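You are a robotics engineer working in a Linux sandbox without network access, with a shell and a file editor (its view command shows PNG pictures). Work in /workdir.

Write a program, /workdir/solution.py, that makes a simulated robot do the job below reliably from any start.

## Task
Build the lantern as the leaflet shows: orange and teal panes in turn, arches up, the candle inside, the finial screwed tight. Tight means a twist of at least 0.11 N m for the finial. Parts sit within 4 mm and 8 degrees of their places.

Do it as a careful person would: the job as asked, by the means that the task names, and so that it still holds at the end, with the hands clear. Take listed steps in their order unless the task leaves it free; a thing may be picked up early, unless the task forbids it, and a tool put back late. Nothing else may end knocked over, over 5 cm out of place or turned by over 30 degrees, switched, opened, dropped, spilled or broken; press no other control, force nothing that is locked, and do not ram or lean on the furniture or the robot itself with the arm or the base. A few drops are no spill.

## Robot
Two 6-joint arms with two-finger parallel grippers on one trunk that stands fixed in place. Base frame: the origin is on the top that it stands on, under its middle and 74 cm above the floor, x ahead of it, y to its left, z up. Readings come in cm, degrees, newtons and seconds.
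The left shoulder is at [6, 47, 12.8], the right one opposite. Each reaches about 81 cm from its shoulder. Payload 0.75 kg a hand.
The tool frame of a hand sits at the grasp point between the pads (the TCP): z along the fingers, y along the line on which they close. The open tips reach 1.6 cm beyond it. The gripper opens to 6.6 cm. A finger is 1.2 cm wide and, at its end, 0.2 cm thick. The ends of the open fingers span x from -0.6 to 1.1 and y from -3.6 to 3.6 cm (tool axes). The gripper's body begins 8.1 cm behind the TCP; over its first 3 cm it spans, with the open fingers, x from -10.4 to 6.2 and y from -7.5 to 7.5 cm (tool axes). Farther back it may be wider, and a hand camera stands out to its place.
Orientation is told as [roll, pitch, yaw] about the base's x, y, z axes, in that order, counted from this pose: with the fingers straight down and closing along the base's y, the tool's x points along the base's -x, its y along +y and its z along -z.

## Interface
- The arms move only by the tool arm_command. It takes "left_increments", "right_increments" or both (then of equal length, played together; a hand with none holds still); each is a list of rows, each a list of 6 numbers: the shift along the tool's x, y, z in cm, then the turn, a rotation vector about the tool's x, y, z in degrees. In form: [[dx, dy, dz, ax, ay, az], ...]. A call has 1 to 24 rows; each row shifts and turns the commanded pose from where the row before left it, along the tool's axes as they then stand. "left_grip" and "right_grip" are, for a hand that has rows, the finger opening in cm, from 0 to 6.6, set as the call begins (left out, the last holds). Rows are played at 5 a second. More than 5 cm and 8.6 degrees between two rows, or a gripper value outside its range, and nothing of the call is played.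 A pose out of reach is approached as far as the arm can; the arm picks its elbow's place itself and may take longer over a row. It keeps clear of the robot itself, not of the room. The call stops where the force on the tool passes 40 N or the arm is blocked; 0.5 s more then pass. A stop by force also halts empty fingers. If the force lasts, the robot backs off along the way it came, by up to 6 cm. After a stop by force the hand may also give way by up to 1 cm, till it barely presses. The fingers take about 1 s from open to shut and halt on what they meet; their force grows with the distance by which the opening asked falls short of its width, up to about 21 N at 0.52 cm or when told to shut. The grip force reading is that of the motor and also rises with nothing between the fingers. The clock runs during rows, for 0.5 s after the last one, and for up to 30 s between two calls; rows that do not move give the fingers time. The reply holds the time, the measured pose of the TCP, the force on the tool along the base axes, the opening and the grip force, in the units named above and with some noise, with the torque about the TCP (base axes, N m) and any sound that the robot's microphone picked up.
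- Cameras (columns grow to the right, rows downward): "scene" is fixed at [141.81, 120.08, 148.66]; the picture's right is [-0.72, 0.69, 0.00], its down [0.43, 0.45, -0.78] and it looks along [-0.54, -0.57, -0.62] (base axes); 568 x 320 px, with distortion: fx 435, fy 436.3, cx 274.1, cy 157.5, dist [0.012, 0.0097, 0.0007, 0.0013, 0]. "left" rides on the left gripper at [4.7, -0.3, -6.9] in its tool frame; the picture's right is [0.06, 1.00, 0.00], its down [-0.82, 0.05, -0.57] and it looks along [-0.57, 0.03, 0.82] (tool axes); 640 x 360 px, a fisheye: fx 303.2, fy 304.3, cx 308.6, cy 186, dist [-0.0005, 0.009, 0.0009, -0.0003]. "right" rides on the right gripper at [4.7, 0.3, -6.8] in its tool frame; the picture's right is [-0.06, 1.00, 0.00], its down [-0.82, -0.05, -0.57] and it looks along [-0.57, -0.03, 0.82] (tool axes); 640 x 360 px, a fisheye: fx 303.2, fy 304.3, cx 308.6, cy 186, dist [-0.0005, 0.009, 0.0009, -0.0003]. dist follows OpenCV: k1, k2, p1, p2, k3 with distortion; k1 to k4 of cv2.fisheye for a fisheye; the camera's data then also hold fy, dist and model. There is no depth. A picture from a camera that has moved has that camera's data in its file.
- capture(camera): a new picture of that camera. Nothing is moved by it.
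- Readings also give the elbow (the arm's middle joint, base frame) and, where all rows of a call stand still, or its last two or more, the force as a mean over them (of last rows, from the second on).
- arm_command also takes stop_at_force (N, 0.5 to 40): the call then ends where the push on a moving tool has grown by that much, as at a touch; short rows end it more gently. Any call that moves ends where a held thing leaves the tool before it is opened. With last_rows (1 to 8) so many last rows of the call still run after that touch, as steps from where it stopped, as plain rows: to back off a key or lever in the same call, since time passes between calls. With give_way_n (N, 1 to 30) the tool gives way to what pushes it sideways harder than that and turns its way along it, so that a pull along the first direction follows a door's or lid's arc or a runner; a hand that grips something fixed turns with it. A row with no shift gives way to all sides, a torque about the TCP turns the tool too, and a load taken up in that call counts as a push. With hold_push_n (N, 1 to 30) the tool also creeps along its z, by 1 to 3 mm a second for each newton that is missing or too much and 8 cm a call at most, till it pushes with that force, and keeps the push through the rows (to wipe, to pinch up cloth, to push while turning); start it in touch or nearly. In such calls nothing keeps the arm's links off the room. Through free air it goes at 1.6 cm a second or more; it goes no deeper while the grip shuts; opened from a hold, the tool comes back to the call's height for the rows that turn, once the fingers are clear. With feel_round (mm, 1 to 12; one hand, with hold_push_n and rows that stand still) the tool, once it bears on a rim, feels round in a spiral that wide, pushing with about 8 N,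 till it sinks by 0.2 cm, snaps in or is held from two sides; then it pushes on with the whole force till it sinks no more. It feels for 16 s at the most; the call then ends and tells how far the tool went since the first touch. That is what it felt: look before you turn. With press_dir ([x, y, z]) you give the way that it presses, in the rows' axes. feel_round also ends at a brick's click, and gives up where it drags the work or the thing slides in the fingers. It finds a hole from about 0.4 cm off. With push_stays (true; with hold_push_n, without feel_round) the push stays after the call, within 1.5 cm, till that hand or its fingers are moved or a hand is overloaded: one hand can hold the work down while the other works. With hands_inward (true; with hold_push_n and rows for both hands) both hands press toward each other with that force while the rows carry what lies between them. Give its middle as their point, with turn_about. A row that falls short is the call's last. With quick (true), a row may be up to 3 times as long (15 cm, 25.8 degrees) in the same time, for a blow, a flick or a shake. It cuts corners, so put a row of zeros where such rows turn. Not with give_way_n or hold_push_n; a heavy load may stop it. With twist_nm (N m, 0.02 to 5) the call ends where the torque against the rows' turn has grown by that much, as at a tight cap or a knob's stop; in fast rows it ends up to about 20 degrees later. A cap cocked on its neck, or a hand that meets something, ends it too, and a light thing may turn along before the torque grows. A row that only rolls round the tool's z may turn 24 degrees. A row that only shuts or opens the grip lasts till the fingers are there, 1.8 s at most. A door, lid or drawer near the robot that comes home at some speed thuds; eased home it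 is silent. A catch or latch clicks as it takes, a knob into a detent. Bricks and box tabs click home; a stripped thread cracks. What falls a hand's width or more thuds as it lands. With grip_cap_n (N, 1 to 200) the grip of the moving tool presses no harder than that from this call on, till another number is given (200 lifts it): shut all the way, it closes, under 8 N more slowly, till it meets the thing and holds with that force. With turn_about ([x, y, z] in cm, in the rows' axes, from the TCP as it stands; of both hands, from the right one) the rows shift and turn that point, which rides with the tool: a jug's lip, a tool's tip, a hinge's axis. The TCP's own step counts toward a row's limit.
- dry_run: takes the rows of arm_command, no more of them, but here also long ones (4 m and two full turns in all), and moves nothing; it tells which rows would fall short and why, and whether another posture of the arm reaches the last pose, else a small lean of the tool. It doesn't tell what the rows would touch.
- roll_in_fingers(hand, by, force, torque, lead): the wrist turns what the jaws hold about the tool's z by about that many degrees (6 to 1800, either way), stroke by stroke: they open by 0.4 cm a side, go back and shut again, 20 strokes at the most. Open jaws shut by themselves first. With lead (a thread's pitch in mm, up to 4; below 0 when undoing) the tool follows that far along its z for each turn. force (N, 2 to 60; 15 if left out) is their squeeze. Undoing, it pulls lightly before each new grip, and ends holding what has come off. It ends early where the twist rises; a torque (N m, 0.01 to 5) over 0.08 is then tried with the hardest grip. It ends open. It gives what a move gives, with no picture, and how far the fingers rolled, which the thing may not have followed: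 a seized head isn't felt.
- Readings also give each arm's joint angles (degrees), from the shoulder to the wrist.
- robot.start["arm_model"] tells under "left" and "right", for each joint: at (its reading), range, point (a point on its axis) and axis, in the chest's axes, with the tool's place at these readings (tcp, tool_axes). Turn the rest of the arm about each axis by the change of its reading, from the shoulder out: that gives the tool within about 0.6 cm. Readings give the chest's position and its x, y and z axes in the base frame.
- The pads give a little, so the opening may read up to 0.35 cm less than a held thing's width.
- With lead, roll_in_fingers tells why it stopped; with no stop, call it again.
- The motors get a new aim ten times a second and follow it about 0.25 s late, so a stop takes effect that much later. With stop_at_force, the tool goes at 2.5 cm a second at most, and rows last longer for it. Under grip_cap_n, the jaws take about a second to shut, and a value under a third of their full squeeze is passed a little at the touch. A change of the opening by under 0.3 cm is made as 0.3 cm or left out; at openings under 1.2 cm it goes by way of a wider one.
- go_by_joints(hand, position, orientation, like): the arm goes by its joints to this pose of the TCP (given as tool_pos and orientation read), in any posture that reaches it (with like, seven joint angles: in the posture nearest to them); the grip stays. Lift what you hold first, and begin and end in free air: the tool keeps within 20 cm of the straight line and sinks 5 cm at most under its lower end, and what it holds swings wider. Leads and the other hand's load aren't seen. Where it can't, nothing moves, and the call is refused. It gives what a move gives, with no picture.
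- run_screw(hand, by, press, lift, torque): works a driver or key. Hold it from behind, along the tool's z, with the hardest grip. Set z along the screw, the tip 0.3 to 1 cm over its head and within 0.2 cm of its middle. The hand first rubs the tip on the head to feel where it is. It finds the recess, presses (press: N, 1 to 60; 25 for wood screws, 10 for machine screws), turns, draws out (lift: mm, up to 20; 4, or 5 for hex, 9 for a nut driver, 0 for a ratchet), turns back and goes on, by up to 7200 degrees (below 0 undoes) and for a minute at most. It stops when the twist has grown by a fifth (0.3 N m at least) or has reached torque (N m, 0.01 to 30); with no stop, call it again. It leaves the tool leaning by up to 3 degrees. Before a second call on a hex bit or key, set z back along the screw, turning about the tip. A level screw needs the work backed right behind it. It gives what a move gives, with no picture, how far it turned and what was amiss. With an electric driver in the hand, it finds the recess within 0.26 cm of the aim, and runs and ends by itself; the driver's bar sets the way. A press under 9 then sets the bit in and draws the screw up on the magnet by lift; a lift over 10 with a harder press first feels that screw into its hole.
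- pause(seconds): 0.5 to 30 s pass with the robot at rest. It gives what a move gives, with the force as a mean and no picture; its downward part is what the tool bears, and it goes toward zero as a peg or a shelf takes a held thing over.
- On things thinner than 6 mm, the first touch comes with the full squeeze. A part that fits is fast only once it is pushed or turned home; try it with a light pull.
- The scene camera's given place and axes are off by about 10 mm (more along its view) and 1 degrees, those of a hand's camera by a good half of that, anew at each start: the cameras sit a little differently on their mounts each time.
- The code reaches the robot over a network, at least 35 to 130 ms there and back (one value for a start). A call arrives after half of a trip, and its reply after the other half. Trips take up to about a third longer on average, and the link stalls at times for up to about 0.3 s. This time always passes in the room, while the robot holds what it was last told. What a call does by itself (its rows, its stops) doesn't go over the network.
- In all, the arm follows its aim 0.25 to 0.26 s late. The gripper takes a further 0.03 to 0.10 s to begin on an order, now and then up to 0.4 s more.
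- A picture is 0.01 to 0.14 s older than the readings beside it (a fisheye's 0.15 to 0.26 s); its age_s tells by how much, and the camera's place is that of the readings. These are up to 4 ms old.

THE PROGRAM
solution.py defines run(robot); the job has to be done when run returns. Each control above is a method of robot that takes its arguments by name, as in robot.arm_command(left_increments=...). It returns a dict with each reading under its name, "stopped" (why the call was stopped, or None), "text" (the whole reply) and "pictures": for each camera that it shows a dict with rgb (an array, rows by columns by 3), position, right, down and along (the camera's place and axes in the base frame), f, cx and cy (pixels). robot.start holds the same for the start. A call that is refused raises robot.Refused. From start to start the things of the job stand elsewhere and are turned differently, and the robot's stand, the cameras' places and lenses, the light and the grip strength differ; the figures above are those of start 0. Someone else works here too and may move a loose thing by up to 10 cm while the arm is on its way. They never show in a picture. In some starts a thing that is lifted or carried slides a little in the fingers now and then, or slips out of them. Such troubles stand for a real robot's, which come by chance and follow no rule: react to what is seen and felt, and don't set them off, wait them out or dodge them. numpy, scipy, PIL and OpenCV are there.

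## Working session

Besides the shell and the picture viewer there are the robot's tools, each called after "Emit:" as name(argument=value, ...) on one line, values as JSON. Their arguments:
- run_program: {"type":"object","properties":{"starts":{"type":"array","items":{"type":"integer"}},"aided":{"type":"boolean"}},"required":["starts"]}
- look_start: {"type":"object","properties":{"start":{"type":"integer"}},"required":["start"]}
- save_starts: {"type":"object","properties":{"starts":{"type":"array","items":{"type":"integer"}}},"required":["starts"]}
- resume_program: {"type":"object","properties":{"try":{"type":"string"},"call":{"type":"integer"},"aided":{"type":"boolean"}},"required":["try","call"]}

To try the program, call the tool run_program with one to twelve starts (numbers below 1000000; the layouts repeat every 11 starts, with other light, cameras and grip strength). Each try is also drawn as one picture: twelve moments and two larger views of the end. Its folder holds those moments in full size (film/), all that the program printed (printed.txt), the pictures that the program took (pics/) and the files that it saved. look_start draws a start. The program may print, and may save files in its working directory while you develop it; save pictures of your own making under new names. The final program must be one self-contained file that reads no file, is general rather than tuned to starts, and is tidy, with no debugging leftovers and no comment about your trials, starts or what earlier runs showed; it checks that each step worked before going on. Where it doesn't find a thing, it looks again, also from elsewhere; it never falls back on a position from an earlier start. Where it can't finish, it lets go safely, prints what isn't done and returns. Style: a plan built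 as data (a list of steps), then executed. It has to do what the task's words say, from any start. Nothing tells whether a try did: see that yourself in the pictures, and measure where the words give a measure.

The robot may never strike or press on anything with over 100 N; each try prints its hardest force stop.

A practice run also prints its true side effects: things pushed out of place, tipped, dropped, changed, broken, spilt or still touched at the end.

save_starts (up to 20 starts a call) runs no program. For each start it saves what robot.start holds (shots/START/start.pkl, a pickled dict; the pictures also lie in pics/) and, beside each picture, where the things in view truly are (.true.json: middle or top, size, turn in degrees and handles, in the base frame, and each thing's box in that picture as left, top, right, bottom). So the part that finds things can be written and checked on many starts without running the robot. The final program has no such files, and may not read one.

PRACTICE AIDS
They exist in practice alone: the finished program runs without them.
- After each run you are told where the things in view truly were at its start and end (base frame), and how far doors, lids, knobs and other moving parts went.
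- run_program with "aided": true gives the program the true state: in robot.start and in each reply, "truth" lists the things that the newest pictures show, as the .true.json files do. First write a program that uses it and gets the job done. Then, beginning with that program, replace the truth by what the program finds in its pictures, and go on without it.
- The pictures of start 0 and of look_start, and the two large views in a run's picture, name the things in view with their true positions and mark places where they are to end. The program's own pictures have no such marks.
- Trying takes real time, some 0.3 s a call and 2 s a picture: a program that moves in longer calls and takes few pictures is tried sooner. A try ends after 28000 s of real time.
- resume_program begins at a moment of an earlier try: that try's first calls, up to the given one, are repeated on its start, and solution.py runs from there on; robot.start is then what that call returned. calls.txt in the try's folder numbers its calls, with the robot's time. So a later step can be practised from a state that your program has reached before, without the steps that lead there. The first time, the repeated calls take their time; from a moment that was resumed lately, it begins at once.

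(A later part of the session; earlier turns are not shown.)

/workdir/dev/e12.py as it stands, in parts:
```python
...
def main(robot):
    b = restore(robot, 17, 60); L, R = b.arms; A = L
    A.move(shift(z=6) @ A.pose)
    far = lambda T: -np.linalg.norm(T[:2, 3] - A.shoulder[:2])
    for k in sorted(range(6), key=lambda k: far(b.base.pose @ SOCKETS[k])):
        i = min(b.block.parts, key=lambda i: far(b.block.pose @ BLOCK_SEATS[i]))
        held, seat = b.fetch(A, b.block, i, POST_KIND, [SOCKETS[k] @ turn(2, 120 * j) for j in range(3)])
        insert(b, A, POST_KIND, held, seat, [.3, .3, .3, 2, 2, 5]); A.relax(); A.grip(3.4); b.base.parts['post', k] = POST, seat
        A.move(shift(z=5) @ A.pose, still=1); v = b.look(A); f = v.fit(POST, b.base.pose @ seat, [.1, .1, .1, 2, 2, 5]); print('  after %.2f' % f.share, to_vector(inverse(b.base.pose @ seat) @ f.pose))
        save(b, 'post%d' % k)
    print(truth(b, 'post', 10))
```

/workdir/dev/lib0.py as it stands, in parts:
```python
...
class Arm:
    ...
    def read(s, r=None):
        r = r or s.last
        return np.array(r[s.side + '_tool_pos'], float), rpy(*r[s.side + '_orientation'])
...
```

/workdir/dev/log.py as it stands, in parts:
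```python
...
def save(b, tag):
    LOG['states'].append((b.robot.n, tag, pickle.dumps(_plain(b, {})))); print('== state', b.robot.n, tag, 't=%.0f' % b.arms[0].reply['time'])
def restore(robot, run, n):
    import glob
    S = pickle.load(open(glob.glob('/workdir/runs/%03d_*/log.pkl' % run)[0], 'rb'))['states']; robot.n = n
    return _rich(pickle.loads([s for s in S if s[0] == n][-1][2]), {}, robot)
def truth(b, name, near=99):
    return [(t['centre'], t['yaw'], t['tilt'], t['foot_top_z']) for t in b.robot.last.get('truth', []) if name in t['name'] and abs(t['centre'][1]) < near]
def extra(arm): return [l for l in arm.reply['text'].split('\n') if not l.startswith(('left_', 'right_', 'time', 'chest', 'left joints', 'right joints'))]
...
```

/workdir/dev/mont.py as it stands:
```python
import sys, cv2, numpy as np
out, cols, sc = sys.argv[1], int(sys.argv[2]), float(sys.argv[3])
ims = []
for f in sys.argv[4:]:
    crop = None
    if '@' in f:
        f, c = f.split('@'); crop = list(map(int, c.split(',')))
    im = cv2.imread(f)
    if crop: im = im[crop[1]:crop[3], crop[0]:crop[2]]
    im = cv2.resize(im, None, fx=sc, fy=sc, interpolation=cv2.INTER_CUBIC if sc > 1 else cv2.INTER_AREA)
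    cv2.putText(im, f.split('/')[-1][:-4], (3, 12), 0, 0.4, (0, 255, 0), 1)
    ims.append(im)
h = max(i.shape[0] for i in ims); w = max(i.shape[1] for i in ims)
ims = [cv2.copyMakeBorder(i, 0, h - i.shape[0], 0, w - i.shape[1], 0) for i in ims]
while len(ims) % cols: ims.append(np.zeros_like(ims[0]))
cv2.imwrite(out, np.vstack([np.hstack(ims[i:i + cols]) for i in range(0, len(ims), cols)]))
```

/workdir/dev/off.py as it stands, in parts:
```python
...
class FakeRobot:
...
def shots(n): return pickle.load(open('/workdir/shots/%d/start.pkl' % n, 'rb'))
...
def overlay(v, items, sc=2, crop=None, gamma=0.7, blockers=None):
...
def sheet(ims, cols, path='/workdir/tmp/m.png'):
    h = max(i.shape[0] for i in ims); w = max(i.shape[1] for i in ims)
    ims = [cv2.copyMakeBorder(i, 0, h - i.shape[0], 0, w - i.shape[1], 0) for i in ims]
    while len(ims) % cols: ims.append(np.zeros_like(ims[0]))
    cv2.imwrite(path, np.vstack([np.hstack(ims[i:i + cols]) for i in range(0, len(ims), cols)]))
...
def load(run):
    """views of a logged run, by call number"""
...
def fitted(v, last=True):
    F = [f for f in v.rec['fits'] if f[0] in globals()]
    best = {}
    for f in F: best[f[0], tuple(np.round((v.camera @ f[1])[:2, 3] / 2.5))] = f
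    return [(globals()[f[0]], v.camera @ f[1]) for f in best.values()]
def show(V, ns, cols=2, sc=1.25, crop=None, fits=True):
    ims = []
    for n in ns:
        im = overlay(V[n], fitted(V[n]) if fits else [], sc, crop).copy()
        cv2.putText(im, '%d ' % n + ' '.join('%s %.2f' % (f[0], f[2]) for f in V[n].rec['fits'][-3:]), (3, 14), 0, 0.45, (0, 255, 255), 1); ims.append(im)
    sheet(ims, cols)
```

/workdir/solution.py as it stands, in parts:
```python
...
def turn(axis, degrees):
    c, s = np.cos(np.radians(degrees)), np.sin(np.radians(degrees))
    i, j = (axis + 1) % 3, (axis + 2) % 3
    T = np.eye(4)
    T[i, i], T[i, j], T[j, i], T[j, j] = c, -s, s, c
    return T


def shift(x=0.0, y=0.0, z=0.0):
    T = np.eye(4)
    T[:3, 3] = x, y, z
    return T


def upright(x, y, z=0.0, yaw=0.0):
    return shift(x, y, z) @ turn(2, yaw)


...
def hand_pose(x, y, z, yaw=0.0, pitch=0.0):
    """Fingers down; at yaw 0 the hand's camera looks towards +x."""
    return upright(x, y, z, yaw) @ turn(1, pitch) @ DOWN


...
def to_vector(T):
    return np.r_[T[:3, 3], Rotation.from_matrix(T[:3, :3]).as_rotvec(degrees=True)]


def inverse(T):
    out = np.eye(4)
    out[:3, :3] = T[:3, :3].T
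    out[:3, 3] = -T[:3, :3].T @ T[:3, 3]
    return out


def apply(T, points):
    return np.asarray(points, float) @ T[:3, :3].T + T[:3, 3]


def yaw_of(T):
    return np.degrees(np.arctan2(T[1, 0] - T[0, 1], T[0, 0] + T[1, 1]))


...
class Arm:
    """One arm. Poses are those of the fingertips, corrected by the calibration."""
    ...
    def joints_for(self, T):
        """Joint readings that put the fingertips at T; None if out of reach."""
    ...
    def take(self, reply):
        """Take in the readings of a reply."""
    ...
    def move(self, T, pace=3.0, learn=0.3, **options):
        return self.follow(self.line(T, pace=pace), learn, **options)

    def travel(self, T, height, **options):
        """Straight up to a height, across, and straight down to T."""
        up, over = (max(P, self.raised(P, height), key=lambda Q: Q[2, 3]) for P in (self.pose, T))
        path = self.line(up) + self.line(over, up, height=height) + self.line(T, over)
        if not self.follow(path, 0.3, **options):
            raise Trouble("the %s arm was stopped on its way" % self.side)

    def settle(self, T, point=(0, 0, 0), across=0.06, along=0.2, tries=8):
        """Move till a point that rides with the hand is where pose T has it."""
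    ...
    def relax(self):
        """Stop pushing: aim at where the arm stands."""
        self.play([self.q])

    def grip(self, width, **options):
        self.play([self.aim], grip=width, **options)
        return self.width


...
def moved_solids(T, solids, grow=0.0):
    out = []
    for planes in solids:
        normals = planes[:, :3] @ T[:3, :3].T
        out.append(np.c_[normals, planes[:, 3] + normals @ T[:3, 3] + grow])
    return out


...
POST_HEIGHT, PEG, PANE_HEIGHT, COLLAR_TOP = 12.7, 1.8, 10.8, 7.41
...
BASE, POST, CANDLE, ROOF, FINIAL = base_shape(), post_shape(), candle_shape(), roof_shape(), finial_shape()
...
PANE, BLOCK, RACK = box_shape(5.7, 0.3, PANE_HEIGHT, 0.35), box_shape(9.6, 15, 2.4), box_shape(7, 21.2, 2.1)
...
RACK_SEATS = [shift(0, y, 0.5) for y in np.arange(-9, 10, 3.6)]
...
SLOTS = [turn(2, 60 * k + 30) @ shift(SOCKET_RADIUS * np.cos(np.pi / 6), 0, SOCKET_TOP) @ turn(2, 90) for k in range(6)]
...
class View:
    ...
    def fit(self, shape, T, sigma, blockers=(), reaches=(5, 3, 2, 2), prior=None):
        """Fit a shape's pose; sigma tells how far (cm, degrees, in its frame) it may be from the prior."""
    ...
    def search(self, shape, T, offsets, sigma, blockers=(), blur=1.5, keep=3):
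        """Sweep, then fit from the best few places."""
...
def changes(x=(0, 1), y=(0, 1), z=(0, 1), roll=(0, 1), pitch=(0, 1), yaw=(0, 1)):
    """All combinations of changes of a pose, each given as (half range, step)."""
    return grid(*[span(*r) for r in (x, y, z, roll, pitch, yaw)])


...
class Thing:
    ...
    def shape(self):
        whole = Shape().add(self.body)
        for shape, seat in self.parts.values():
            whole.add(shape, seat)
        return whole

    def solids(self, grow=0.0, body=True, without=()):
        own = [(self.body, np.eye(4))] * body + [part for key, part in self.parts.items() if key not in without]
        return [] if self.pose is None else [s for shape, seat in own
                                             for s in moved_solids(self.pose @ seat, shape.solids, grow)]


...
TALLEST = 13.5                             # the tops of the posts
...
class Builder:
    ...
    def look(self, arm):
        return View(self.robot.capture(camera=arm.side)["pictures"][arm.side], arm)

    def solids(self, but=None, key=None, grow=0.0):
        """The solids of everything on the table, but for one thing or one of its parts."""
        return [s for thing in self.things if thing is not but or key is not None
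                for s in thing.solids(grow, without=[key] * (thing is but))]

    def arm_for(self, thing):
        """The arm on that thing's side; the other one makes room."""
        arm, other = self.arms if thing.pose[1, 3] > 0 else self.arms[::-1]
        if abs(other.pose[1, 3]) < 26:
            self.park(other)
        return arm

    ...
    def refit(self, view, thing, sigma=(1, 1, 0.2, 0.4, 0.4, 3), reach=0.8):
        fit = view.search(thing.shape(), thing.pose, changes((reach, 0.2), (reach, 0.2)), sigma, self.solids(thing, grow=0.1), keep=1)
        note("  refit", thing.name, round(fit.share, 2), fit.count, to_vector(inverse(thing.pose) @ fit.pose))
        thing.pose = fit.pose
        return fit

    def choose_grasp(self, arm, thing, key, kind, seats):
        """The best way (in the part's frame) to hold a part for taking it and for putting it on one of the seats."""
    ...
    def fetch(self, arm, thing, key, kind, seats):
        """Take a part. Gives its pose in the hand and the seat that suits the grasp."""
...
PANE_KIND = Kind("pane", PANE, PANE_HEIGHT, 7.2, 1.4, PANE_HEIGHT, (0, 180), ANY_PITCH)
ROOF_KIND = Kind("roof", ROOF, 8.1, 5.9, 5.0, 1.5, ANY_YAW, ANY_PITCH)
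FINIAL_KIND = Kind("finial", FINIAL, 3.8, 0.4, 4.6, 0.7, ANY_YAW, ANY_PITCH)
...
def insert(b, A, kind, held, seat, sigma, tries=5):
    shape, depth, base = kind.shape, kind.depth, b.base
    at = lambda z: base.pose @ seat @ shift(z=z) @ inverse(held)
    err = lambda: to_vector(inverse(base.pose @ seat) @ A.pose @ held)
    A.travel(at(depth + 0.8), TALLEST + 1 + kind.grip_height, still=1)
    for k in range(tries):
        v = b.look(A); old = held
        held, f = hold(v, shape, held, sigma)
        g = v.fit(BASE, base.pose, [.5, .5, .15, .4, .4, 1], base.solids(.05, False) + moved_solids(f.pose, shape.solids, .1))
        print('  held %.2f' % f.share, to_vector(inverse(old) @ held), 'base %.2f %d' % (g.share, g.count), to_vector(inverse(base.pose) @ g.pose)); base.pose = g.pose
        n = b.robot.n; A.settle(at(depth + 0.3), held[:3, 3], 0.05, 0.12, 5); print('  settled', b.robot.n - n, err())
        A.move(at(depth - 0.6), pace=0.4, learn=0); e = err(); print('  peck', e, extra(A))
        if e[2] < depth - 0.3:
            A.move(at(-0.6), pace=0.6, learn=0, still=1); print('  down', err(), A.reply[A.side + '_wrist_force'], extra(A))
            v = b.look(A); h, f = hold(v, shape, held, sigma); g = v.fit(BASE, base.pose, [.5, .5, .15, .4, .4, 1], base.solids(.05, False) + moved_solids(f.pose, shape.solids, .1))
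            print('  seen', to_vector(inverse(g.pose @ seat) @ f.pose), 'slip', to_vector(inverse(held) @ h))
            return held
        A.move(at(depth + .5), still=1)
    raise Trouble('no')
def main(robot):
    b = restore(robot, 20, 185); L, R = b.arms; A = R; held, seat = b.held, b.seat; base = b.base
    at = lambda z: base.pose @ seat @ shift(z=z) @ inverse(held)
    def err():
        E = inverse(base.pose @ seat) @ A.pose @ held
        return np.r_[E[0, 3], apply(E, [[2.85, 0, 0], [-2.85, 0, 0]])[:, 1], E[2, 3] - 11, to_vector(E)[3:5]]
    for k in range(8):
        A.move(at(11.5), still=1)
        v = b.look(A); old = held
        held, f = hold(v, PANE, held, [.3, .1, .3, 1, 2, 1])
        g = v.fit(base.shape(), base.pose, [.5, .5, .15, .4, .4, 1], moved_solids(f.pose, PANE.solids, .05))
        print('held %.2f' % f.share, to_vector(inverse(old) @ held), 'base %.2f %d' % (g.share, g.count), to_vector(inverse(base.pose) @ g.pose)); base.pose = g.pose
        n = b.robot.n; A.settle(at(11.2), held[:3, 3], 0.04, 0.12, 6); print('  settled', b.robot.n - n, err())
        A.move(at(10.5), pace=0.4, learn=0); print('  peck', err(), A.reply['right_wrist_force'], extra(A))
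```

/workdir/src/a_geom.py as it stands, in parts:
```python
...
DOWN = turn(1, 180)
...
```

View /workdir/tmp/m.png

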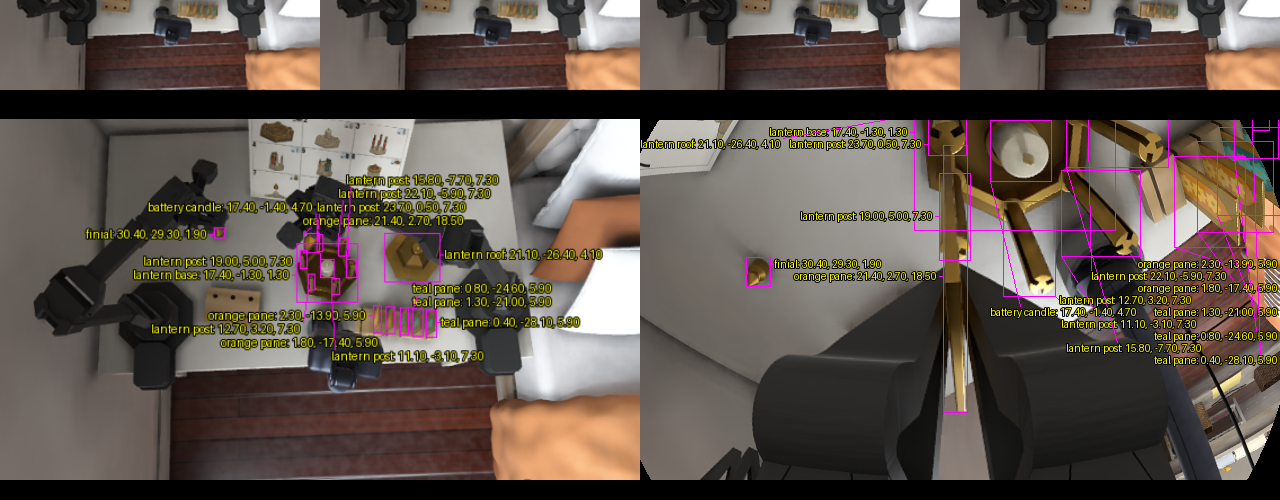

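```bash
cd /workdir; cat > dev/e15.py <<'E'
def hold(v, shape, held, sigma, blockers=()):
    f = v.fit(shape, v.hand @ held, sigma, blockers)
    return inverse(v.hand) @ f.pose, f
def put_pane(b, A, held, seat, travel=True):
    base = b.base
    at = lambda z: base.pose @ seat @ shift(z=z) @ inverse(held)
    def err():
        E = inverse(base.pose @ seat) @ A.pose @ held
        return np.r_[E[0, 3], apply(E, [[2.85, 0, 0], [-2.85, 0, 0]])[:, 1], E[2, 3] - 11, to_vector(E)[3:5]]
    if travel: A.travel(at(11.8), TALLEST + 1 + 7.2, still=1)
    for k in range(5):
        if not travel: break
        v = b.look(A); old = held
        held, f = hold(v, PANE, held, [.3, .1, .3, 1, 2, 1])
        g = v.fit(base.shape(), base.pose, [.5, .5, .15, .4, .4, 1], moved_solids(f.pose, PANE.solids, .05))
        print('  held %.2f' % f.share, to_vector(inverse(old) @ held), 'base %.2f %d' % (g.share, g.count), to_vector(inverse(base.pose) @ g.pose)); base.pose = g.pose
        n = b.robot.n; A.settle(at(11.3), held[:3, 3], 0.06, 0.15, 4); print('  settled', b.robot.n - n, err())
        A.move(at(10.4), pace=0.4, learn=0); print('  peck', err(), extra(A))
        if err()[3] < -0.3: break
        A.move(at(11.6), still=1)
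    A.move(at(-0.3), pace=1.2, learn=0, still=1); print('  down', err(), A.reply['right_wrist_force'], extra(A))
    A.relax(); A.grip(1.4); A.move(shift(z=6) @ A.pose, still=1); v = b.look(A)
    f = v.fit(PANE, base.pose @ seat, [.1, .1, .3, .5, .5, 1], base.solids(0.02)); print('  after %.2f' % f.share, to_vector(inverse(base.pose @ seat) @ f.pose))
def main(robot):
    b = restore(robot, 20, 185); L, R = b.arms; A = R
    far = lambda T: -np.linalg.norm(T[:2, 3] - A.shoulder[:2])
    k0 = min(range(6), key=lambda k: far(b.base.pose @ SLOTS[k]))
    put_pane(b, A, b.held, b.seat); b.base.parts['pane', k0] = PANE, b.seat
    for k in (2, 4, 1, 5, 3):
        k = (k + k0) % 6
        i = max(b.rack.parts, key=lambda i: (b.rack.pose @ RACK_SEATS[i])[1, 3])
        held, seat = b.fetch(A, b.rack, i, PANE_KIND, [SLOTS[k] @ turn(2, 180 * j) for j in range(2)])
        put_pane(b, A, held, seat); b.base.parts['pane', k] = PANE, seat
        save(b, 'pane%d' % k)
    print(truth(b, 'pane'))
E
cat src/*.py dev/log.py dev/e15.py > solution.py
```

```text
(no output)
```

Emit:
resume_program(try="020_start4", call=185, aided=true)

```text
start 4: the program ran to its end; ended at 444 s after 105 calls; force stops 0; side effects: none; picture: runs/022_start4/film.png
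truly, at the start (base frame, cm): lantern base middle [19.5, 3.9, 1.3], turned -113.0 degrees; lantern post middle [6.3, 30.7, 7.1], turned -7.0 degrees; orange pane middle [2.7, -10.3, 5.9], turned -7.0 degrees; lantern post middle [5.6, 25.7, 7.1], turned -7.0 degrees; orange pane middle [2.2, -13.9, 5.9], turned -7.0 degrees; lantern post middle [5.0, 20.8, 7.1], turned -7.0 degrees; orange pane middle [1.8, -17.4, 5.9], turned -7.0 degrees; lantern post middle [11.3, 30.1, 7.1], turned -7.0 degrees; teal pane middle [1.3, -21.0, 5.9], turned -7.0 degrees; lantern post middle [10.6, 25.1, 7.1], turned -7.0 degrees; teal pane middle [0.8, -24.6, 5.9], turned -7.0 degrees; lantern post middle [10.0, 20.1, 7.1], turned -7.0 degrees; teal pane middle [0.4, -28.2, 5.9], turned -7.0 degrees; battery candle middle [19.7, 26.3, 3.9], turned -114.0 degrees; lantern roof middle [21.1, -26.4, 4.1], turned -100.0 degrees; finial middle [30.4, 29.3, 1.9], turned -112.0 degrees
truly, at the end (base frame, cm): lantern base middle [17.4, -1.3, 1.3], turned -104.0 degrees; lantern post middle [19.0, 5.0, 7.3], turned -43.0 degrees; orange pane middle [21.3, 2.8, 8.0], turned -43.0 degrees; lantern post middle [23.7, 0.5, 7.3], turned 16.0 degrees; orange pane middle [12.0, -0.1, 8.0], turned -103.0 degrees; lantern post middle [22.1, -5.8, 7.3], turned -45.0 degrees; orange pane middle [19.0, -6.6, 8.0], turned -164.0 degrees; lantern post middle [12.7, 3.2, 7.3], turned 17.0 degrees; teal pane middle [15.8, 4.1, 8.0], turned -164.0 degrees; lantern post middle [11.2, -3.1, 7.3], turned -43.0 degrees; teal pane middle [23.0, -2.6, 8.0], turned -104.0 degrees; lantern post middle [15.8, -7.6, 7.3], turned 16.0 degrees; teal pane middle [13.6, -5.3, 8.0], turned -44.0 degrees; battery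 candle middle [17.4, -1.4, 4.7], turned -158.0 degrees; lantern roof middle [21.1, -26.4, 4.1], turned -100.0 degrees; finial middle [30.4, 29.3, 1.9], turned -112.0 degrees
 1.4, 4.9] []
  after 0.85 [-0.    0.01 -0.11 -0.04 -0.   -0.01]
== state 216 pane4 t=266
  grasp 3.54 (0, 180)
  refit pane rack 0.71 398 [-0.02  0.01 -0.01  0.02  0.02  0.09]
  part 0.82 94 [-0.01  0.07  0.01  0.42  0.15 -0.41]
  width 0.18 [0.06 0.05 0.09 0.19 0.22 0.07]
  held 0.66 [ 0.05 -0.04  0.09  0.17  0.88 -0.12] base 0.72 624 [ 0.16 -0.05 -0.07 -0.06 -0.08  0.13]
  settled 4 [-0.04  0.06  0.09  0.09  0.26 -0.12]
  peck [ 0.09 -0.01 -0.03 -0.81  0.15 -0.34] []
  down [  0.08  -0.41  -0.45 -10.22  -1.12   0.31] [-0.9, 2.1, 18.8] []
  after 0.56 [-0.   -0.03 -0.    0.15 -0.    0.13]
== state 234 pane0 t=266
  grasp 6.41 (-10, 180)
  refit pane rack 0.71 292 [-0.01  0.   -0.06  0.07 -0.21 -0.04]
  part 0.73 84 [ 0.02  0.06  0.01  0.32  0.03 -0.65]
  width 0.18 [ 0.08 -0.01 -0.06  0.11  0.17 -0.04]
  held 0.70 [-0.06 -0.   -0.    0.07 -0.59  0.02] base 0.76 621 [-0.14 -0.02 -0.05 -0.3   0.16  0.01]
  settled 4 [-0.08 -0.08 -0.07  0.21 -0.09 -0.07]
  peck [ 0.03 -0.04 -0.03 -0.73  0.31 -0.13] []
  down [  0.03  -0.2   -0.2  -10.49  -0.57   0.27] [0.6, 6.6, 7.4] []
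  after 0.78 [-0.    0.01  0.08  0.01 -0.   -0.19]
== state 254 pane3 t=266
  grasp 3.21 (0, 180)
  refit pane rack 0.69 248 [-0.03  0.08  0.03  0.14  0.14 -0.01]
  part 0.82 94 [ 0.01  0.06  0.01  0.33 -0.13 -0.59]
  width 0.18 [ 0.    0.09  0.02  0.23  0.04 -0.24]
  held 0.53 [ 0.27 -0.1  -0.16 -0.05 -1.13  0.18] base 0.70 595 [ 0.11  0.09  0.01  0.56 -0.3   0.07]
  settled 4 [ 0.04  0.    0.01  0.04 -0.05 -0.42]
  peck [-0.06 -0.14 -0.14 -0.61 -0.26 -0.07] []
  down [ -0.06  -0.07  -0.08 -10.79   0.08   0.66] [0.4, 1.7, 10.0] []
  after 0.77 [ 0.   -0.01  0.    0.04  0.   -0.2 ]
== state 273 pane1 t=266
  grasp 0.58 (0, 180)
  refit pane rack 0.71 200 [-0.03  0.05 -0.14  0.26 -0.26 -0.28]
  part 0.73 84 [ 0.04  0.02  0.01  0.06  0.28 -0.45]
  width 0.18 [0.03 0.05 0.06 0.21 0.13 0.07]
  held 0.69 [-0.12 -0.02  0.2   0.38  1.16 -0.31] base 0.72 610 [-0.19 -0.02  0.05 -0.01  0.25 -0.02]
  settled 4 [-0.1   0.06  0.05  0.1  -0.27  0.12]
  peck [-0.05  0.07  0.05 -0.67 -0.31 -0.06] []
  down [ -0.11   0.24   0.22 -10.49   0.57   0.48] [-0.1, 0.9, 16.1] []
  after 0.85 [ 0.   -0.    0.07  0.    0.    0.27]
== state 290 pane5 t=266
[([21.3, 2.8, 8.0], -43.0, 0, [2.6, 13.4]), ([12.0, -0.1, 8.0], -103.0, 0, [2.6, 13.4]), ([19.0, -6.6, 8.0], -164.0, 0, [2.6, 13.4]), ([15.8, 4.1, 8.0], -164.0, 0, [2.6, 13.4]), ([23.0, -2.6, 8.0], -104.0, 0, [2.6, 13.4]), ([13.6, -5.3, 8.0], -44.0, 0, [2.6, 13.4])]
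```

```bash
cd /workdir; cat > dev/e16.py <<'E'
def hold(v, shape, held, sigma, blockers=()):
    f = v.fit(shape, v.hand @ held, sigma, blockers)
    return inverse(v.hand) @ f.pose, f
def main(robot):
    b = restore(robot, 22, 290); L, R = b.arms; A = R; base = b.base
    ROOF_KIND.pitches = (0, 5, -5)
    held, seat = b.fetch(A, b.roof, None, ROOF_KIND, [upright(0, 0, 12.4, 60 * j) for j in range(6)])
    A.move(shift(z=3) @ A.pose, still=1); v = b.look(A); h, f = hold(v, ROOF, held, [.3, .3, .3, 3, 3, 3]); print(f.share, to_vector(inverse(held) @ h), truth(b, 'roof'))
    at = lambda z: base.pose @ seat @ shift(z=z) @ inverse(held)
    A.travel(at(3), 22, still=1); v = b.look(A); h, f = hold(v, ROOF, held, [.3, .3, .3, 3, 3, 3]); print(f.share, to_vector(inverse(held) @ h), truth(b, 'roof'))
    held = h
    b.held, b.seat = held, seat; save(b, 'roof')
    for T in (hand_pose(20, 17, 6, -95, -60), hand_pose(20, 17, 4.5, -95, -70)):
        try: L.travel(T, 16, still=1); b.look(L)
        except Trouble as e: print(e)
E
cat src/*.py dev/log.py dev/e16.py > solution.py; cat > tmp/t.py <<'E'
exec(open('dev/off.py').read())
a=Arm(FakeRobot(shots(4)),'left')
for T in (hand_pose(20, 17, 6, -95, -60), hand_pose(20, 17, 4.5, -95, -70),hand_pose(20, 17, 10, 85, 30)):
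    print(a.joints_for(T), (T@a.eye)[:3,2:].T)
E
python tmp/t.py
```

```text
[  36.386   -2.749  152.975  100.962   48.855 -145.741] [[-0.054 -0.995  0.089]
 [20.472 26.485  6.373]]
[  32.103   10.463  155.441  111.643   64.152 -166.059] [[-0.051 -0.964  0.26 ]
 [20.465 26.406  3.219]]
[ 51.827 -14.792 134.269  30.773  41.962 117.023] [[-0.025  0.091 -0.996]
 [20.388 17.34  19.49 ]]
```

```bash
cd /workdir; sed -i 's/(hand_pose(20, 17, 6, -95, -60), hand_pose(20, 17, 4.5, -95, -70))/(hand_pose(20, 15, 9, -95, -72),)/' dev/e16.py; cat src/*.py dev/log.py dev/e16.py > solution.py
```

```text
(no output)
```

Emit:
resume_program(try="022_start4", call=290, aided=true)

```text
start 4: the program ran to its end; ended at 470 s after 14 calls; force stops 1, the hardest at 42 N; side effects: lantern roof is still touched; lantern pane5 is still touched; picture: runs/023_start4/film.png
truly, at the start (base frame, cm): lantern base middle [19.5, 3.9, 1.3], turned -113.0 degrees; lantern post middle [6.3, 30.7, 7.1], turned -7.0 degrees; orange pane middle [2.7, -10.3, 5.9], turned -7.0 degrees; lantern post middle [5.6, 25.7, 7.1], turned -7.0 degrees; orange pane middle [2.2, -13.9, 5.9], turned -7.0 degrees; lantern post middle [5.0, 20.8, 7.1], turned -7.0 degrees; orange pane middle [1.8, -17.4, 5.9], turned -7.0 degrees; lantern post middle [11.3, 30.1, 7.1], turned -7.0 degrees; teal pane middle [1.3, -21.0, 5.9], turned -7.0 degrees; lantern post middle [10.6, 25.1, 7.1], turned -7.0 degrees; teal pane middle [0.8, -24.6, 5.9], turned -7.0 degrees; lantern post middle [10.0, 20.1, 7.1], turned -7.0 degrees; teal pane middle [0.4, -28.2, 5.9], turned -7.0 degrees; battery candle middle [19.7, 26.3, 3.9], turned -114.0 degrees; lantern roof middle [21.1, -26.4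, 4.1], turned -100.0 degrees; finial middle [30.4, 29.3, 1.9], turned -112.0 degrees
truly, at the end (base frame, cm): lantern base middle [19.4, -1.3, 1.3], turned -91.0 degrees; lantern post middle [19.5, 5.2, 7.3], turned -31.0 degrees; orange pane middle [22.3, 3.5, 8.0], turned -30.0 degrees; lantern post middle [25.1, 1.9, 7.3], turned 29.0 degrees; lantern post middle [13.8, 2.0, 7.3], turned 28.0 degrees; teal pane middle [16.8, 3.6, 8.0], turned -151.0 degrees; teal pane middle [4.8, -6.7, 1.5], turned -81.0 degrees; lantern roof middle [17.6, -1.2, 19.4], turned -104.0 degrees; finial middle [30.4, 29.3, 1.9], turned -112.0 degrees; post block middle [8.1, 25.5, 1.2], turned -97.0 degrees; lantern leaflet middle [46.9, -2.4, 13.3], turned -100.0 degrees; pane rack middle [1.6, -19.2, 1.1], turned -98.0 degrees
  grasp 0.03 (0, 165)
  refit roof 0.81 217 [ 0.06  0.64 -0.17  0.15 -0.22  0.77]
  width 2.89 [-0.09 -0.01 -0.13 -0.   -0.29 -0.21]
0.8461538461538461 [-0.03  0.01  0.03 -0.02  0.12  0.08] [([21.1, -26.4, 7.3], -100.0, 0, [3.2, 11.4])]
0.7788461538461539 [-0.03  0.01  0.03 -0.03  0.1   0.01] [([17.6, -1.2, 19.5], -104.0, 0, [15.4, 23.7])]
== state 301 roof t=266
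```

```bash
cd /workdir; ls runs/023*/pics | tail -3; cat > tmp/t.py <<'E'
exec(open('dev/off.py').read())
L,V=load(23); print(V.ns)
show(V,V.ns[-2:],1,1.6)
for n,name,kw,r in L['calls'][-4:]: print(n,name,r.get('stopped'),r.get('left_tool_pos'),r.get('left_orientation'))
E
python tmp/t.py
```

```text
347_right.png
351_left.json
351_left.png
[292, 299, 301, 304]
301 capture None None None
302 arm_command None [17.16, 15.99, 17.09] [-26.1, -63.4, -78.6]
303 arm_command None [18.85, 16.07, 9.31] [-2.3, -70.3, -95.7]
304 capture None None None
```

View /workdir/tmp/m.png

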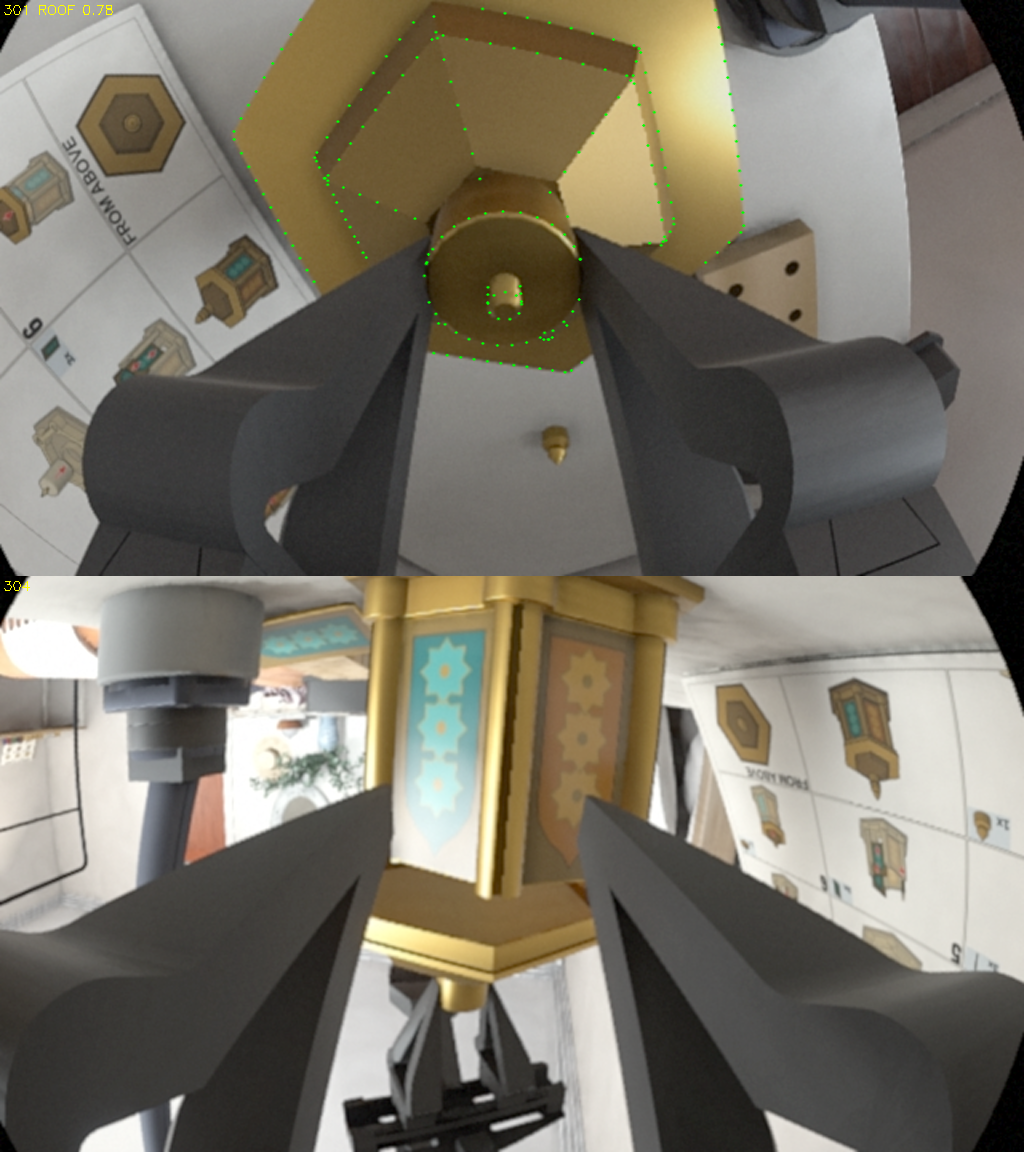

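```bash
cd /workdir; cat > tmp/t.py <<'E'
exec(open('dev/off.py').read())
L,V=load(23)
for n,name,kw,r in L['calls']:
    print(n,name,[k for k in kw if 'incr' in k],r.get('stopped'),r.get('right_tool_pos'),r.get('right_wrist_force'),[l for l in r['text'].split('\n') if 'stop' in l or 'sound' in l or 'heard' in l],[ (t['centre'],t['yaw']) for t in r.get('truth',[]) if 'base' in t['name']] if name=='capture' else '')
E
python tmp/t.py; python dev/mont.py tmp/m.png 3 0.7 $(ls runs/023*/film/* | awk 'NR%2==1')
```

```text
291 arm_command ['right_increments'] None [21.31, -26.52, 15.76] [0.2, 0.0, 3.8] ['stops so far: 1, the hardest at 42 N'] 
292 capture [] None None None [] [([19.4, -1.3, 1.3], -91.0)]
293 arm_command ['right_increments'] None [21.85, -26.4, 8.98] [0.9, 0.5, 4.0] ['stops so far: 1, the hardest at 42 N'] 
294 arm_command ['right_increments'] None [21.85, -26.33, 8.02] [0.8, -0.2, 4.6] ['stops so far: 1, the hardest at 42 N'] 
295 arm_command ['right_increments'] None [21.84, -26.31, 7.75] [0.0, 0.8, 5.0] ['stops so far: 1, the hardest at 42 N'] 
296 arm_command ['right_increments'] None [21.8, -26.38, 7.56] [-0.5, -2.0, 2.5] ['stops so far: 1, the hardest at 42 N'] 
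297 arm_command ['right_increments'] None [21.81, -26.41, 7.5] [0.9, 2.5, 4.8] ['stops so far: 1, the hardest at 42 N'] 
298 arm_command ['right_increments'] None [21.74, -26.44, 10.73] [1.0, 1.7, -8.4] ['stops so far: 1, the hardest at 42 N'] 
299 capture [] None None None [] [([19.4, -1.3, 1.3], -91.0)]
300 arm_command ['right_increments'] None [18.42, -1.2, 23.07] [-0.1, 3.1, 4.0] ['stops so far: 1, the hardest at 42 N'] 
301 capture [] None None None [] [([19.4, -1.3, 1.3], -91.0)]
302 arm_command ['left_increments'] None [18.42, -1.2, 22.94] [1.1, -0.5, 1.5] ['stops so far: 1, the hardest at 42 N'] 
303 arm_command ['left_increments'] None [18.42, -1.2, 22.9] [0.5, 0.1, -0.5] ['stops so far: 1, the hardest at 42 N'] 
304 capture [] None None None [] [([19.4, -1.3, 1.3], -91.0)]
```

View /workdir/tmp/m.png

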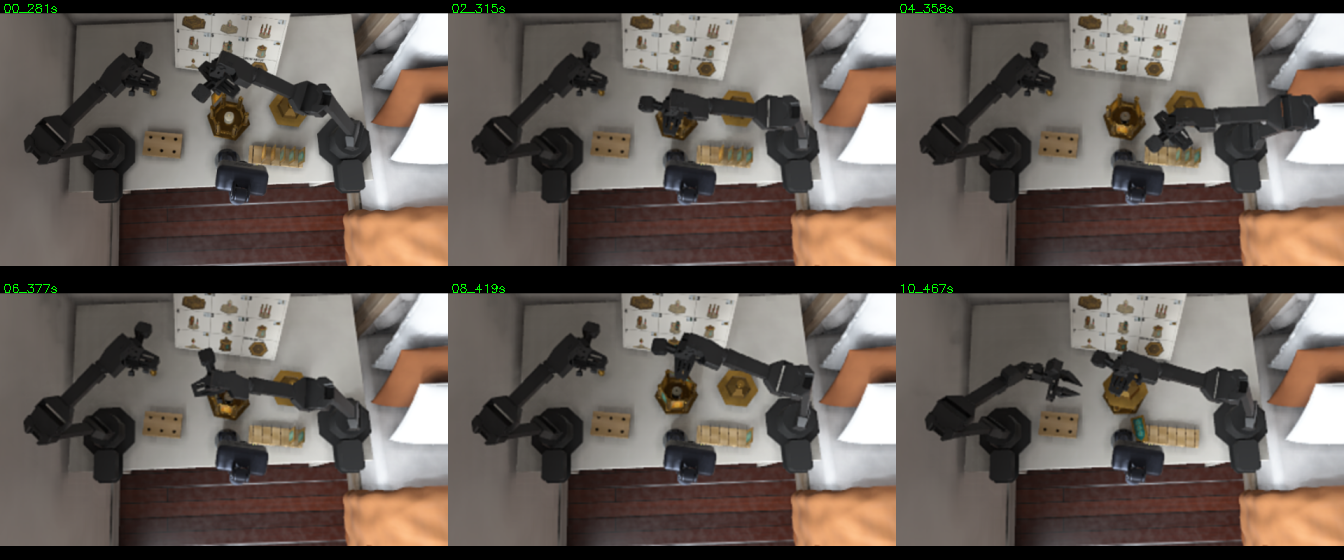

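```bash
cd /workdir
python - <<'E'
s=open('/workdir/dev/e15.py').read()
s=s.replace("print('  held","0 and print('  held").replace("; print('  settled', b.robot.n - n, err())","").replace("    print(truth(b, 'pane'))\n","")
s+='''    base = b.base; ROOF_KIND.pitches = FINIAL_KIND.pitches = (0, 5, -5)
    seats = [upright(0, 0, 12.4, 60 * j) for j in range(6)]
    grasp, seat = b.choose_grasp(A, b.roof, None, ROOF_KIND, seats)
    A.travel(base.pose @ seat @ shift(z=2) @ grasp, 16, still=1, grip=5); b.refit(b.look(A), base)
    held, seat = b.fetch(A, b.roof, None, ROOF_KIND, seats)
    at = lambda z: base.pose @ seat @ shift(z=z) @ inverse(held)
    err = lambda: to_vector(inverse(base.pose @ seat) @ A.pose @ held)
    A.travel(at(2.2), 21.5, still=1); v = b.look(A); held, f = hold(v, ROOF, held, [.3, .3, .3, 3, 3, 3])
    A.settle(at(1.6), held[:3, 3], 0.06, 0.15, 4); print('settled', err())
    for z in (0.8, 0, -0.8, -1.4):
        A.move(at(z), pace=0.4, learn=0, still=1); print('roof', z, err(), A.reply['right_wrist_force'], extra(A))
    A.relax(); A.grip(5); A.move(shift(z=3) @ A.pose, still=1); v = b.look(A); f = v.search(ROOF, base.pose @ seat, changes(z=(1, .2)), [.5, .5, 1, 3, 3, 3])
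    print('after', f.share, to_vector(inverse(base.pose @ seat) @ f.pose), truth(b, 'roof'))
    seat = upright(0, 0, (inverse(base.pose) @ f.pose)[2, 3], yaw_of(seat)); base.parts['roof'] = ROOF, seat; top = seat[2, 3] + COLLAR_TOP
    b.headroom = 23
    A = b.arm_for(b.finial); save(b, 'roof')
    held, seat = b.fetch(A, b.finial, None, FINIAL_KIND, [upright(0, 0, top, y) for y in range(0, 360, 30)])
    A.travel(at(1.6), 23, still=1); v = b.look(A); h, f = hold(v, FINIAL, held, [.2, .2, .2, 2, 2, .01]); print(f.share, to_vector(inverse(held) @ h)); held = h
    g = v.search(base.shape(), base.pose, changes((.8, .2), (.8, .2)), [1, 1, 1, 2, 2, 2], moved_solids(f.pose, FINIAL.solids, .05)); print(g.share, g.count, to_vector(inverse(base.pose) @ g.pose)); base.pose = g.pose
    A.settle(at(1.0), held[:3, 3], 0.05, 0.15, 5); print('settled', err())
    for z in (0.4, 0):
        A.move(at(z), pace=0.4, learn=0, still=1); print('finial', z, err(), A.reply['left_wrist_force'], extra(A))
    v = b.look(A); print(truth(b, 'finial'))
    b.held, b.seat = held, seat; save(b, 'finial')
    for k in range(2):
        r = robot.roll_in_fingers(hand='left', by=720, force=15, torque=0.15, lead=1.25); A.take(r); print(err(), extra(A)); b.look(A); print(truth(b, 'finial'))
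'''
open('/workdir/dev/e17.py','w').write(s)
E
cat src/*.py dev/log.py dev/e17.py > solution.py
```

```text
(no output)
```

Emit:
resume_program(try="020_start4", call=185, aided=true)

```text
start 4: the program ran to its end; ended at 605 s after 194 calls; force stops 1, the hardest at 43 N; side effects: lantern finial is still touched; picture: runs/024_start4/film.png
truly, at the start (base frame, cm): lantern base middle [19.5, 3.9, 1.3], turned -113.0 degrees; lantern post middle [6.3, 30.7, 7.1], turned -7.0 degrees; orange pane middle [2.7, -10.3, 5.9], turned -7.0 degrees; lantern post middle [5.6, 25.7, 7.1], turned -7.0 degrees; orange pane middle [2.2, -13.9, 5.9], turned -7.0 degrees; lantern post middle [5.0, 20.8, 7.1], turned -7.0 degrees; orange pane middle [1.8, -17.4, 5.9], turned -7.0 degrees; lantern post middle [11.3, 30.1, 7.1], turned -7.0 degrees; teal pane middle [1.3, -21.0, 5.9], turned -7.0 degrees; lantern post middle [10.6, 25.1, 7.1], turned -7.0 degrees; teal pane middle [0.8, -24.6, 5.9], turned -7.0 degrees; lantern post middle [10.0, 20.1, 7.1], turned -7.0 degrees; teal pane middle [0.4, -28.2, 5.9], turned -7.0 degrees; battery candle middle [19.7, 26.3, 3.9], turned -114.0 degrees; lantern roof middle [21.1, -26.4, 4.1], turned -100.0 degrees; finial middle [30.4, 29.3, 1.9], turned -112.0 degrees
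truly, at the end (base frame, cm): lantern base middle [18.9, -2.0, 1.3], turned -92.0 degrees; orange pane middle [21.9, 2.8, 8.0], turned -31.0 degrees; lantern post middle [24.6, 1.1, 7.3], turned 28.0 degrees; orange pane middle [13.3, -1.7, 8.0], turned -93.0 degrees; lantern post middle [24.4, -5.4, 7.3], turned -32.0 degrees; orange pane middle [16.7, -6.3, 4.9], turned -54.0 degrees; lantern post middle [13.4, 1.5, 7.3], turned 28.0 degrees; teal pane middle [8.8, -0.2, 0.6], turned 177.0 degrees; lantern post middle [13.1, -5.0, 7.3], turned -32.0 degrees; teal pane middle [23.4, -2.7, 6.2], turned -101.0 degrees; lantern post middle [18.7, -8.5, 7.3], turned 28.0 degrees; teal pane middle [23.7, -11.8, 1.6], turned 169.0 degrees; battery candle middle [18.9, -2.0, 4.7], turned -146.0 degrees; lantern roof middle [16.8, -1.5, 17.2], turned -104.0 degrees; finial middle [16.4, -1.2, 22.9], turned 66.0 degrees; pane rack middle [1.6, -19.1, 1.1], turned -98.0 degrees
  after 0.54 [-0.    0.01  0.01 -0.04 -0.   -0.02]
== state 320 pane1 t=266
  grasp 0.58 (0, 180)
  refit pane rack 0.73 205 [-0.03  0.07 -0.09  0.13 -0.23 -0.25]
  part 0.73 84 [ 0.01  0.03  0.01  0.15  0.21 -0.46]
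  width 0.19 [-0.01 -0.04  0.1   0.14 -0.21 -0.34]
  peck [ 0.05  0.12  0.11 -0.54  0.21  0.  ] []
  down [-0.44  0.91  0.91 -0.72  3.75  2.63] [-1.8, -6.7, -5.8] ['stops so far: 1, the hardest at 43 N', 'stopped in row 6 (right hand): the force on the tool passed its limit at 43 N (the readings are from after the stop); the commanded pose is now the measured one']
  after 0.32 [-0.    0.02 -0.   -0.09  0.    0.01]
== state 335 pane5 t=266
  grasp 0.03 (0, 165)
  refit base 0.26 213 [ 0.15  0.29 -0.23  0.34 -0.24 -0.39]
  grasp 0.03 (0, 165)
  refit roof 0.85 224 [ 0.17  0.69 -0.13  0.12 -0.21  0.32]
  width 2.9 [-0.07 -0.01  0.06  0.   -0.01  0.14]
settled [-0.01  0.01  1.41  0.07 -0.28 -0.28]
roof 0.8 [-0.06  0.02  0.76  0.04 -0.08 -0.09] [5.6, 19.6, 5.5] ['stops so far: 1, the hardest at 43 N']
roof 0 [-0.13  0.03  0.72  0.17  0.61 -0.03] [3.6, 14.2, 8.4] ['stops so far: 1, the hardest at 43 N']
roof -0.8 [-0.29 -0.09  0.59  0.29  1.98  0.21] [1.7, 10.3, 14.8] ['stops so far: 1, the hardest at 43 N']
roof -1.4 [-0.48 -0.39  0.26  0.19  2.64  0.57] [-0.9, 5.0, 17.3] ['stops so far: 1, the hardest at 43 N']
after 0.2857142857142857 [ 0.03 -0.01  0.45  0.94 -0.08  0.12] [([17.4, -1.4, 17.3], -105.0, 6, [12.3, 22.2])]
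== state 358 roof t=266
  grasp 0.89 (-5, 330)
  refit finial 0.91 58 [ 0.07  0.21  0.13 -0.07 -0.19  0.  ]
  width 2.59 [-0.03 -0.06 -0.07  0.17 -0.15  0.07]
0.8125 [-0.04 -0.05 -0.   -0.55 -0.22  0.  ]
0.42105263157894735 64 [-0.6   0.14 -0.02  1.73  0.97 -1.28]
settled [-0.07 -0.06  0.94  0.01  0.15 -0.05]
finial 0.4 [-0.02 -0.06  0.68 -0.21 -0.21 -0.07] [3.8, -17.9, 12.3] ['stops so far: 1, the hardest at 43 N']
finial 0 [-0.03 -0.06  0.74 -0.61 -0.91 -0.09] [1.9, -15.1, 15.3] ['stops so far: 1, the hardest at 43 N']
[([17.0, -1.2, 23.0], -151.0, 6, [20.9, 25.1])]
== state 375 finial t=542
[   0.03   -0.52    0.64   13.03   -6.2  -177.19] ['stops so far: 1, the hardest at 43 N', 'fingers rolled: 153.0', 'strokes: 5', 'stopped: the arm has no room for the strokes']
[([16.6, -1.1, 22.9], 67.0, 6, [20.9, 25.0])]
[  -0.09   -0.77    0.39   13.21   -5.83 -177.58] ['stops so far: 1, the hardest at 43 N', 'fingers rolled: 3.0', 'strokes: 3', 'stopped: the arm has no room for the strokes']
[([16.4, -1.2, 22.9], 66.0, 6, [20.8, 24.9])]
```

```bash
cd /workdir; head -48 runs/024*/printed.txt | grep -vE "refit|grasp" | cut -c1-170
```

```text
  peck [ 0.09 -0.01 -0.01 -0.8  -0.21 -0.19] []
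  down [ -0.12  -0.15  -0.17 -10.8    0.25   0.44] [-0.3, -2.5, 1.9] []
  after 0.96 [-0.   -0.08  0.07  0.24 -0.   -0.39]
  part 0.73 83 [ 0.    0.07  0.01  0.4   0.05 -0.31]
  width 0.18 [-0.04  0.05  0.04  0.06 -0.15 -0.02]
  peck [ 0.02 -0.02 -0.01 -0.74 -0.12 -0.25] []
  down [  0.01  -0.06  -0.04 -11.01  -0.08   0.23] [1.3, 0.5, 3.5] []
  after 0.65 [-0.    0.    0.09  0.05 -0.   -0.21]
== state 216 pane4 t=266
  part 0.79 93 [0.01 0.03 0.01 0.2  0.1  0.06]
  width 0.18 [-0.05 -0.02  0.02  0.15 -0.16  0.15]
  peck [-0.08 -0.11 -0.09  0.04 -0.79  0.41] []
  peck [-0.1  -0.26 -0.27  0.06 -0.75  0.4 ] []
  peck [-0.   -0.07 -0.08  0.04 -0.73  0.56] []
  peck [-0.14 -0.2  -0.2   0.08 -0.89  0.63] []
  peck [-0.08 -0.18 -0.19  0.12 -0.78  0.4 ] []
  down [  1.66  -0.42  -0.42 -11.16   0.49  -0.82] [-8.5, -5.3, 11.9] []
  after 0.48 [ 0.    0.01  0.04 -0.06  0.01 -0.75]
== state 261 pane0 t=266
  part 0.78 90 [ 0.01  0.03  0.02  0.13  0.17 -0.49]
  width 0.18 [ 0.01  0.04  0.07  0.02 -0.03 -0.29]
  peck [ 0.11 -0.09 -0.13  0.26 -0.79  0.47] []
  peck [ 0.03 -0.07 -0.07  0.15 -0.8   0.37] []
  peck [-0.11 -0.12 -0.13 -0.01 -0.46  0.15] []
  peck [-0.02 -0.17 -0.16 -0.35 -0.45  0.02] []
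  down [  0.38  -0.37  -0.42 -10.89  -0.68   0.36] [-0.3, 3.2, 3.9] []
  after 0.23 [-0.    0.02  0.03 -0.1   0.01 -0.97]
== state 299 pane3 t=266
  part 0.85 98 [ 0.01  0.04  0.02  0.2  -0.06 -0.39]
  width 0.18 [ 0.01 -0.02 -0.03  0.04  0.08 -0.2 ]
  peck [ 0.03 -0.01 -0.   -0.7  -0.01 -0.17] []
  down [  0.04  -0.    -0.01 -11.11  -0.06   0.44] [1.0, 1.2, 4.4] []
  after 0.54 [-0.    0.01  0.01 -0.04 -0.   -0.02]
== state 320 pane1 t=266
  part 0.73 84 [ 0.01  0.03  0.01  0.15  0.21 -0.46]
  width 0.19 [-0.01 -0.04  0.1   0.14 -0.21 -0.34]
  peck [ 0.05  0.12  0.11 -0.54  0.21  0.  ] []
  down [-0.44  0.91  0.91 -0.72  3.75  2.63] [-1.8, -6.7, -5.8] ['stops so far: 1, the hardest at 43 N', 'stopped in row 6 (right hand): the force on the tool passed its 
```

```bash
cd /workdir; cat > tmp/t.py <<'E'
exec(open('dev/off.py').read())
L,V=load(24); print([n for n in V.ns if n<300])
ns=[n for n in V.ns if 216<n<=261]
for n in ns:
    v=V[n]; P=[f for f in v.rec['fits'] if f[0]=='PANE'][-1]
    tr=[t for t in v.rec['truth'] if 'pane' in t['name'] and t['centre'][2]>10]
    print(n,to_vector(inverse(DOWN)@inverse(v.hand)@v.camera@P[1]).round(2),'%.2f'%P[2],apply(v.camera@P[1],[0,0,5.4]).round(2),[(t['centre'],t['yaw'],t['tilt']) for t in tr])
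sheet([overlay(V[n],it,4,(250,0,390,220)) for n in (ns[1],ns[4]) for it in ([],fitted(V[n]))],4)
E
python tmp/t.py
```

```text
[187, 197, 199, 206, 216, 218, 224, 231, 238, 245, 250, 261, 264, 270, 276, 282, 289, 299]
218 [  0.05   0.14 -12.26  -0.55  -0.45 179.8 ] 0.79 [  2.38 -17.27   6.02] []
224 [ -0.28   0.    -7.07   1.92   0.07 179.86] 0.71 [19.77 -6.65 20.02] [([19.3, -6.7, 19.9], -164.0, 0)]
231 [  -0.42    0.04   -7.01   -2.79    0.26 -179.84] 0.80 [19.5  -6.75 19.93] [([19.1, -6.8, 19.7], -164.0, 1)]
238 [  -0.64    0.02   -6.92   -4.19    0.02 -179.68] 0.67 [19.49 -6.61 19.84] [([19.2, -6.6, 19.6], -164.0, 2)]
245 [ -0.68   0.04  -6.92   4.51  -0.24 179.9 ] 0.71 [19.51 -6.85 19.78] [([19.3, -6.8, 19.5], -164.0, 3)]
250 [  -0.79    0.05   -6.87   -5.13    0.31 -179.87] 0.72 [19.57 -6.82 19.63] [([19.4, -6.8, 19.3], -164.0, 3)]
261 [  0.92  -0.26 -12.59   3.47  -1.55 178.7 ] 0.48 [19.62 -6.73  8.08] []
```

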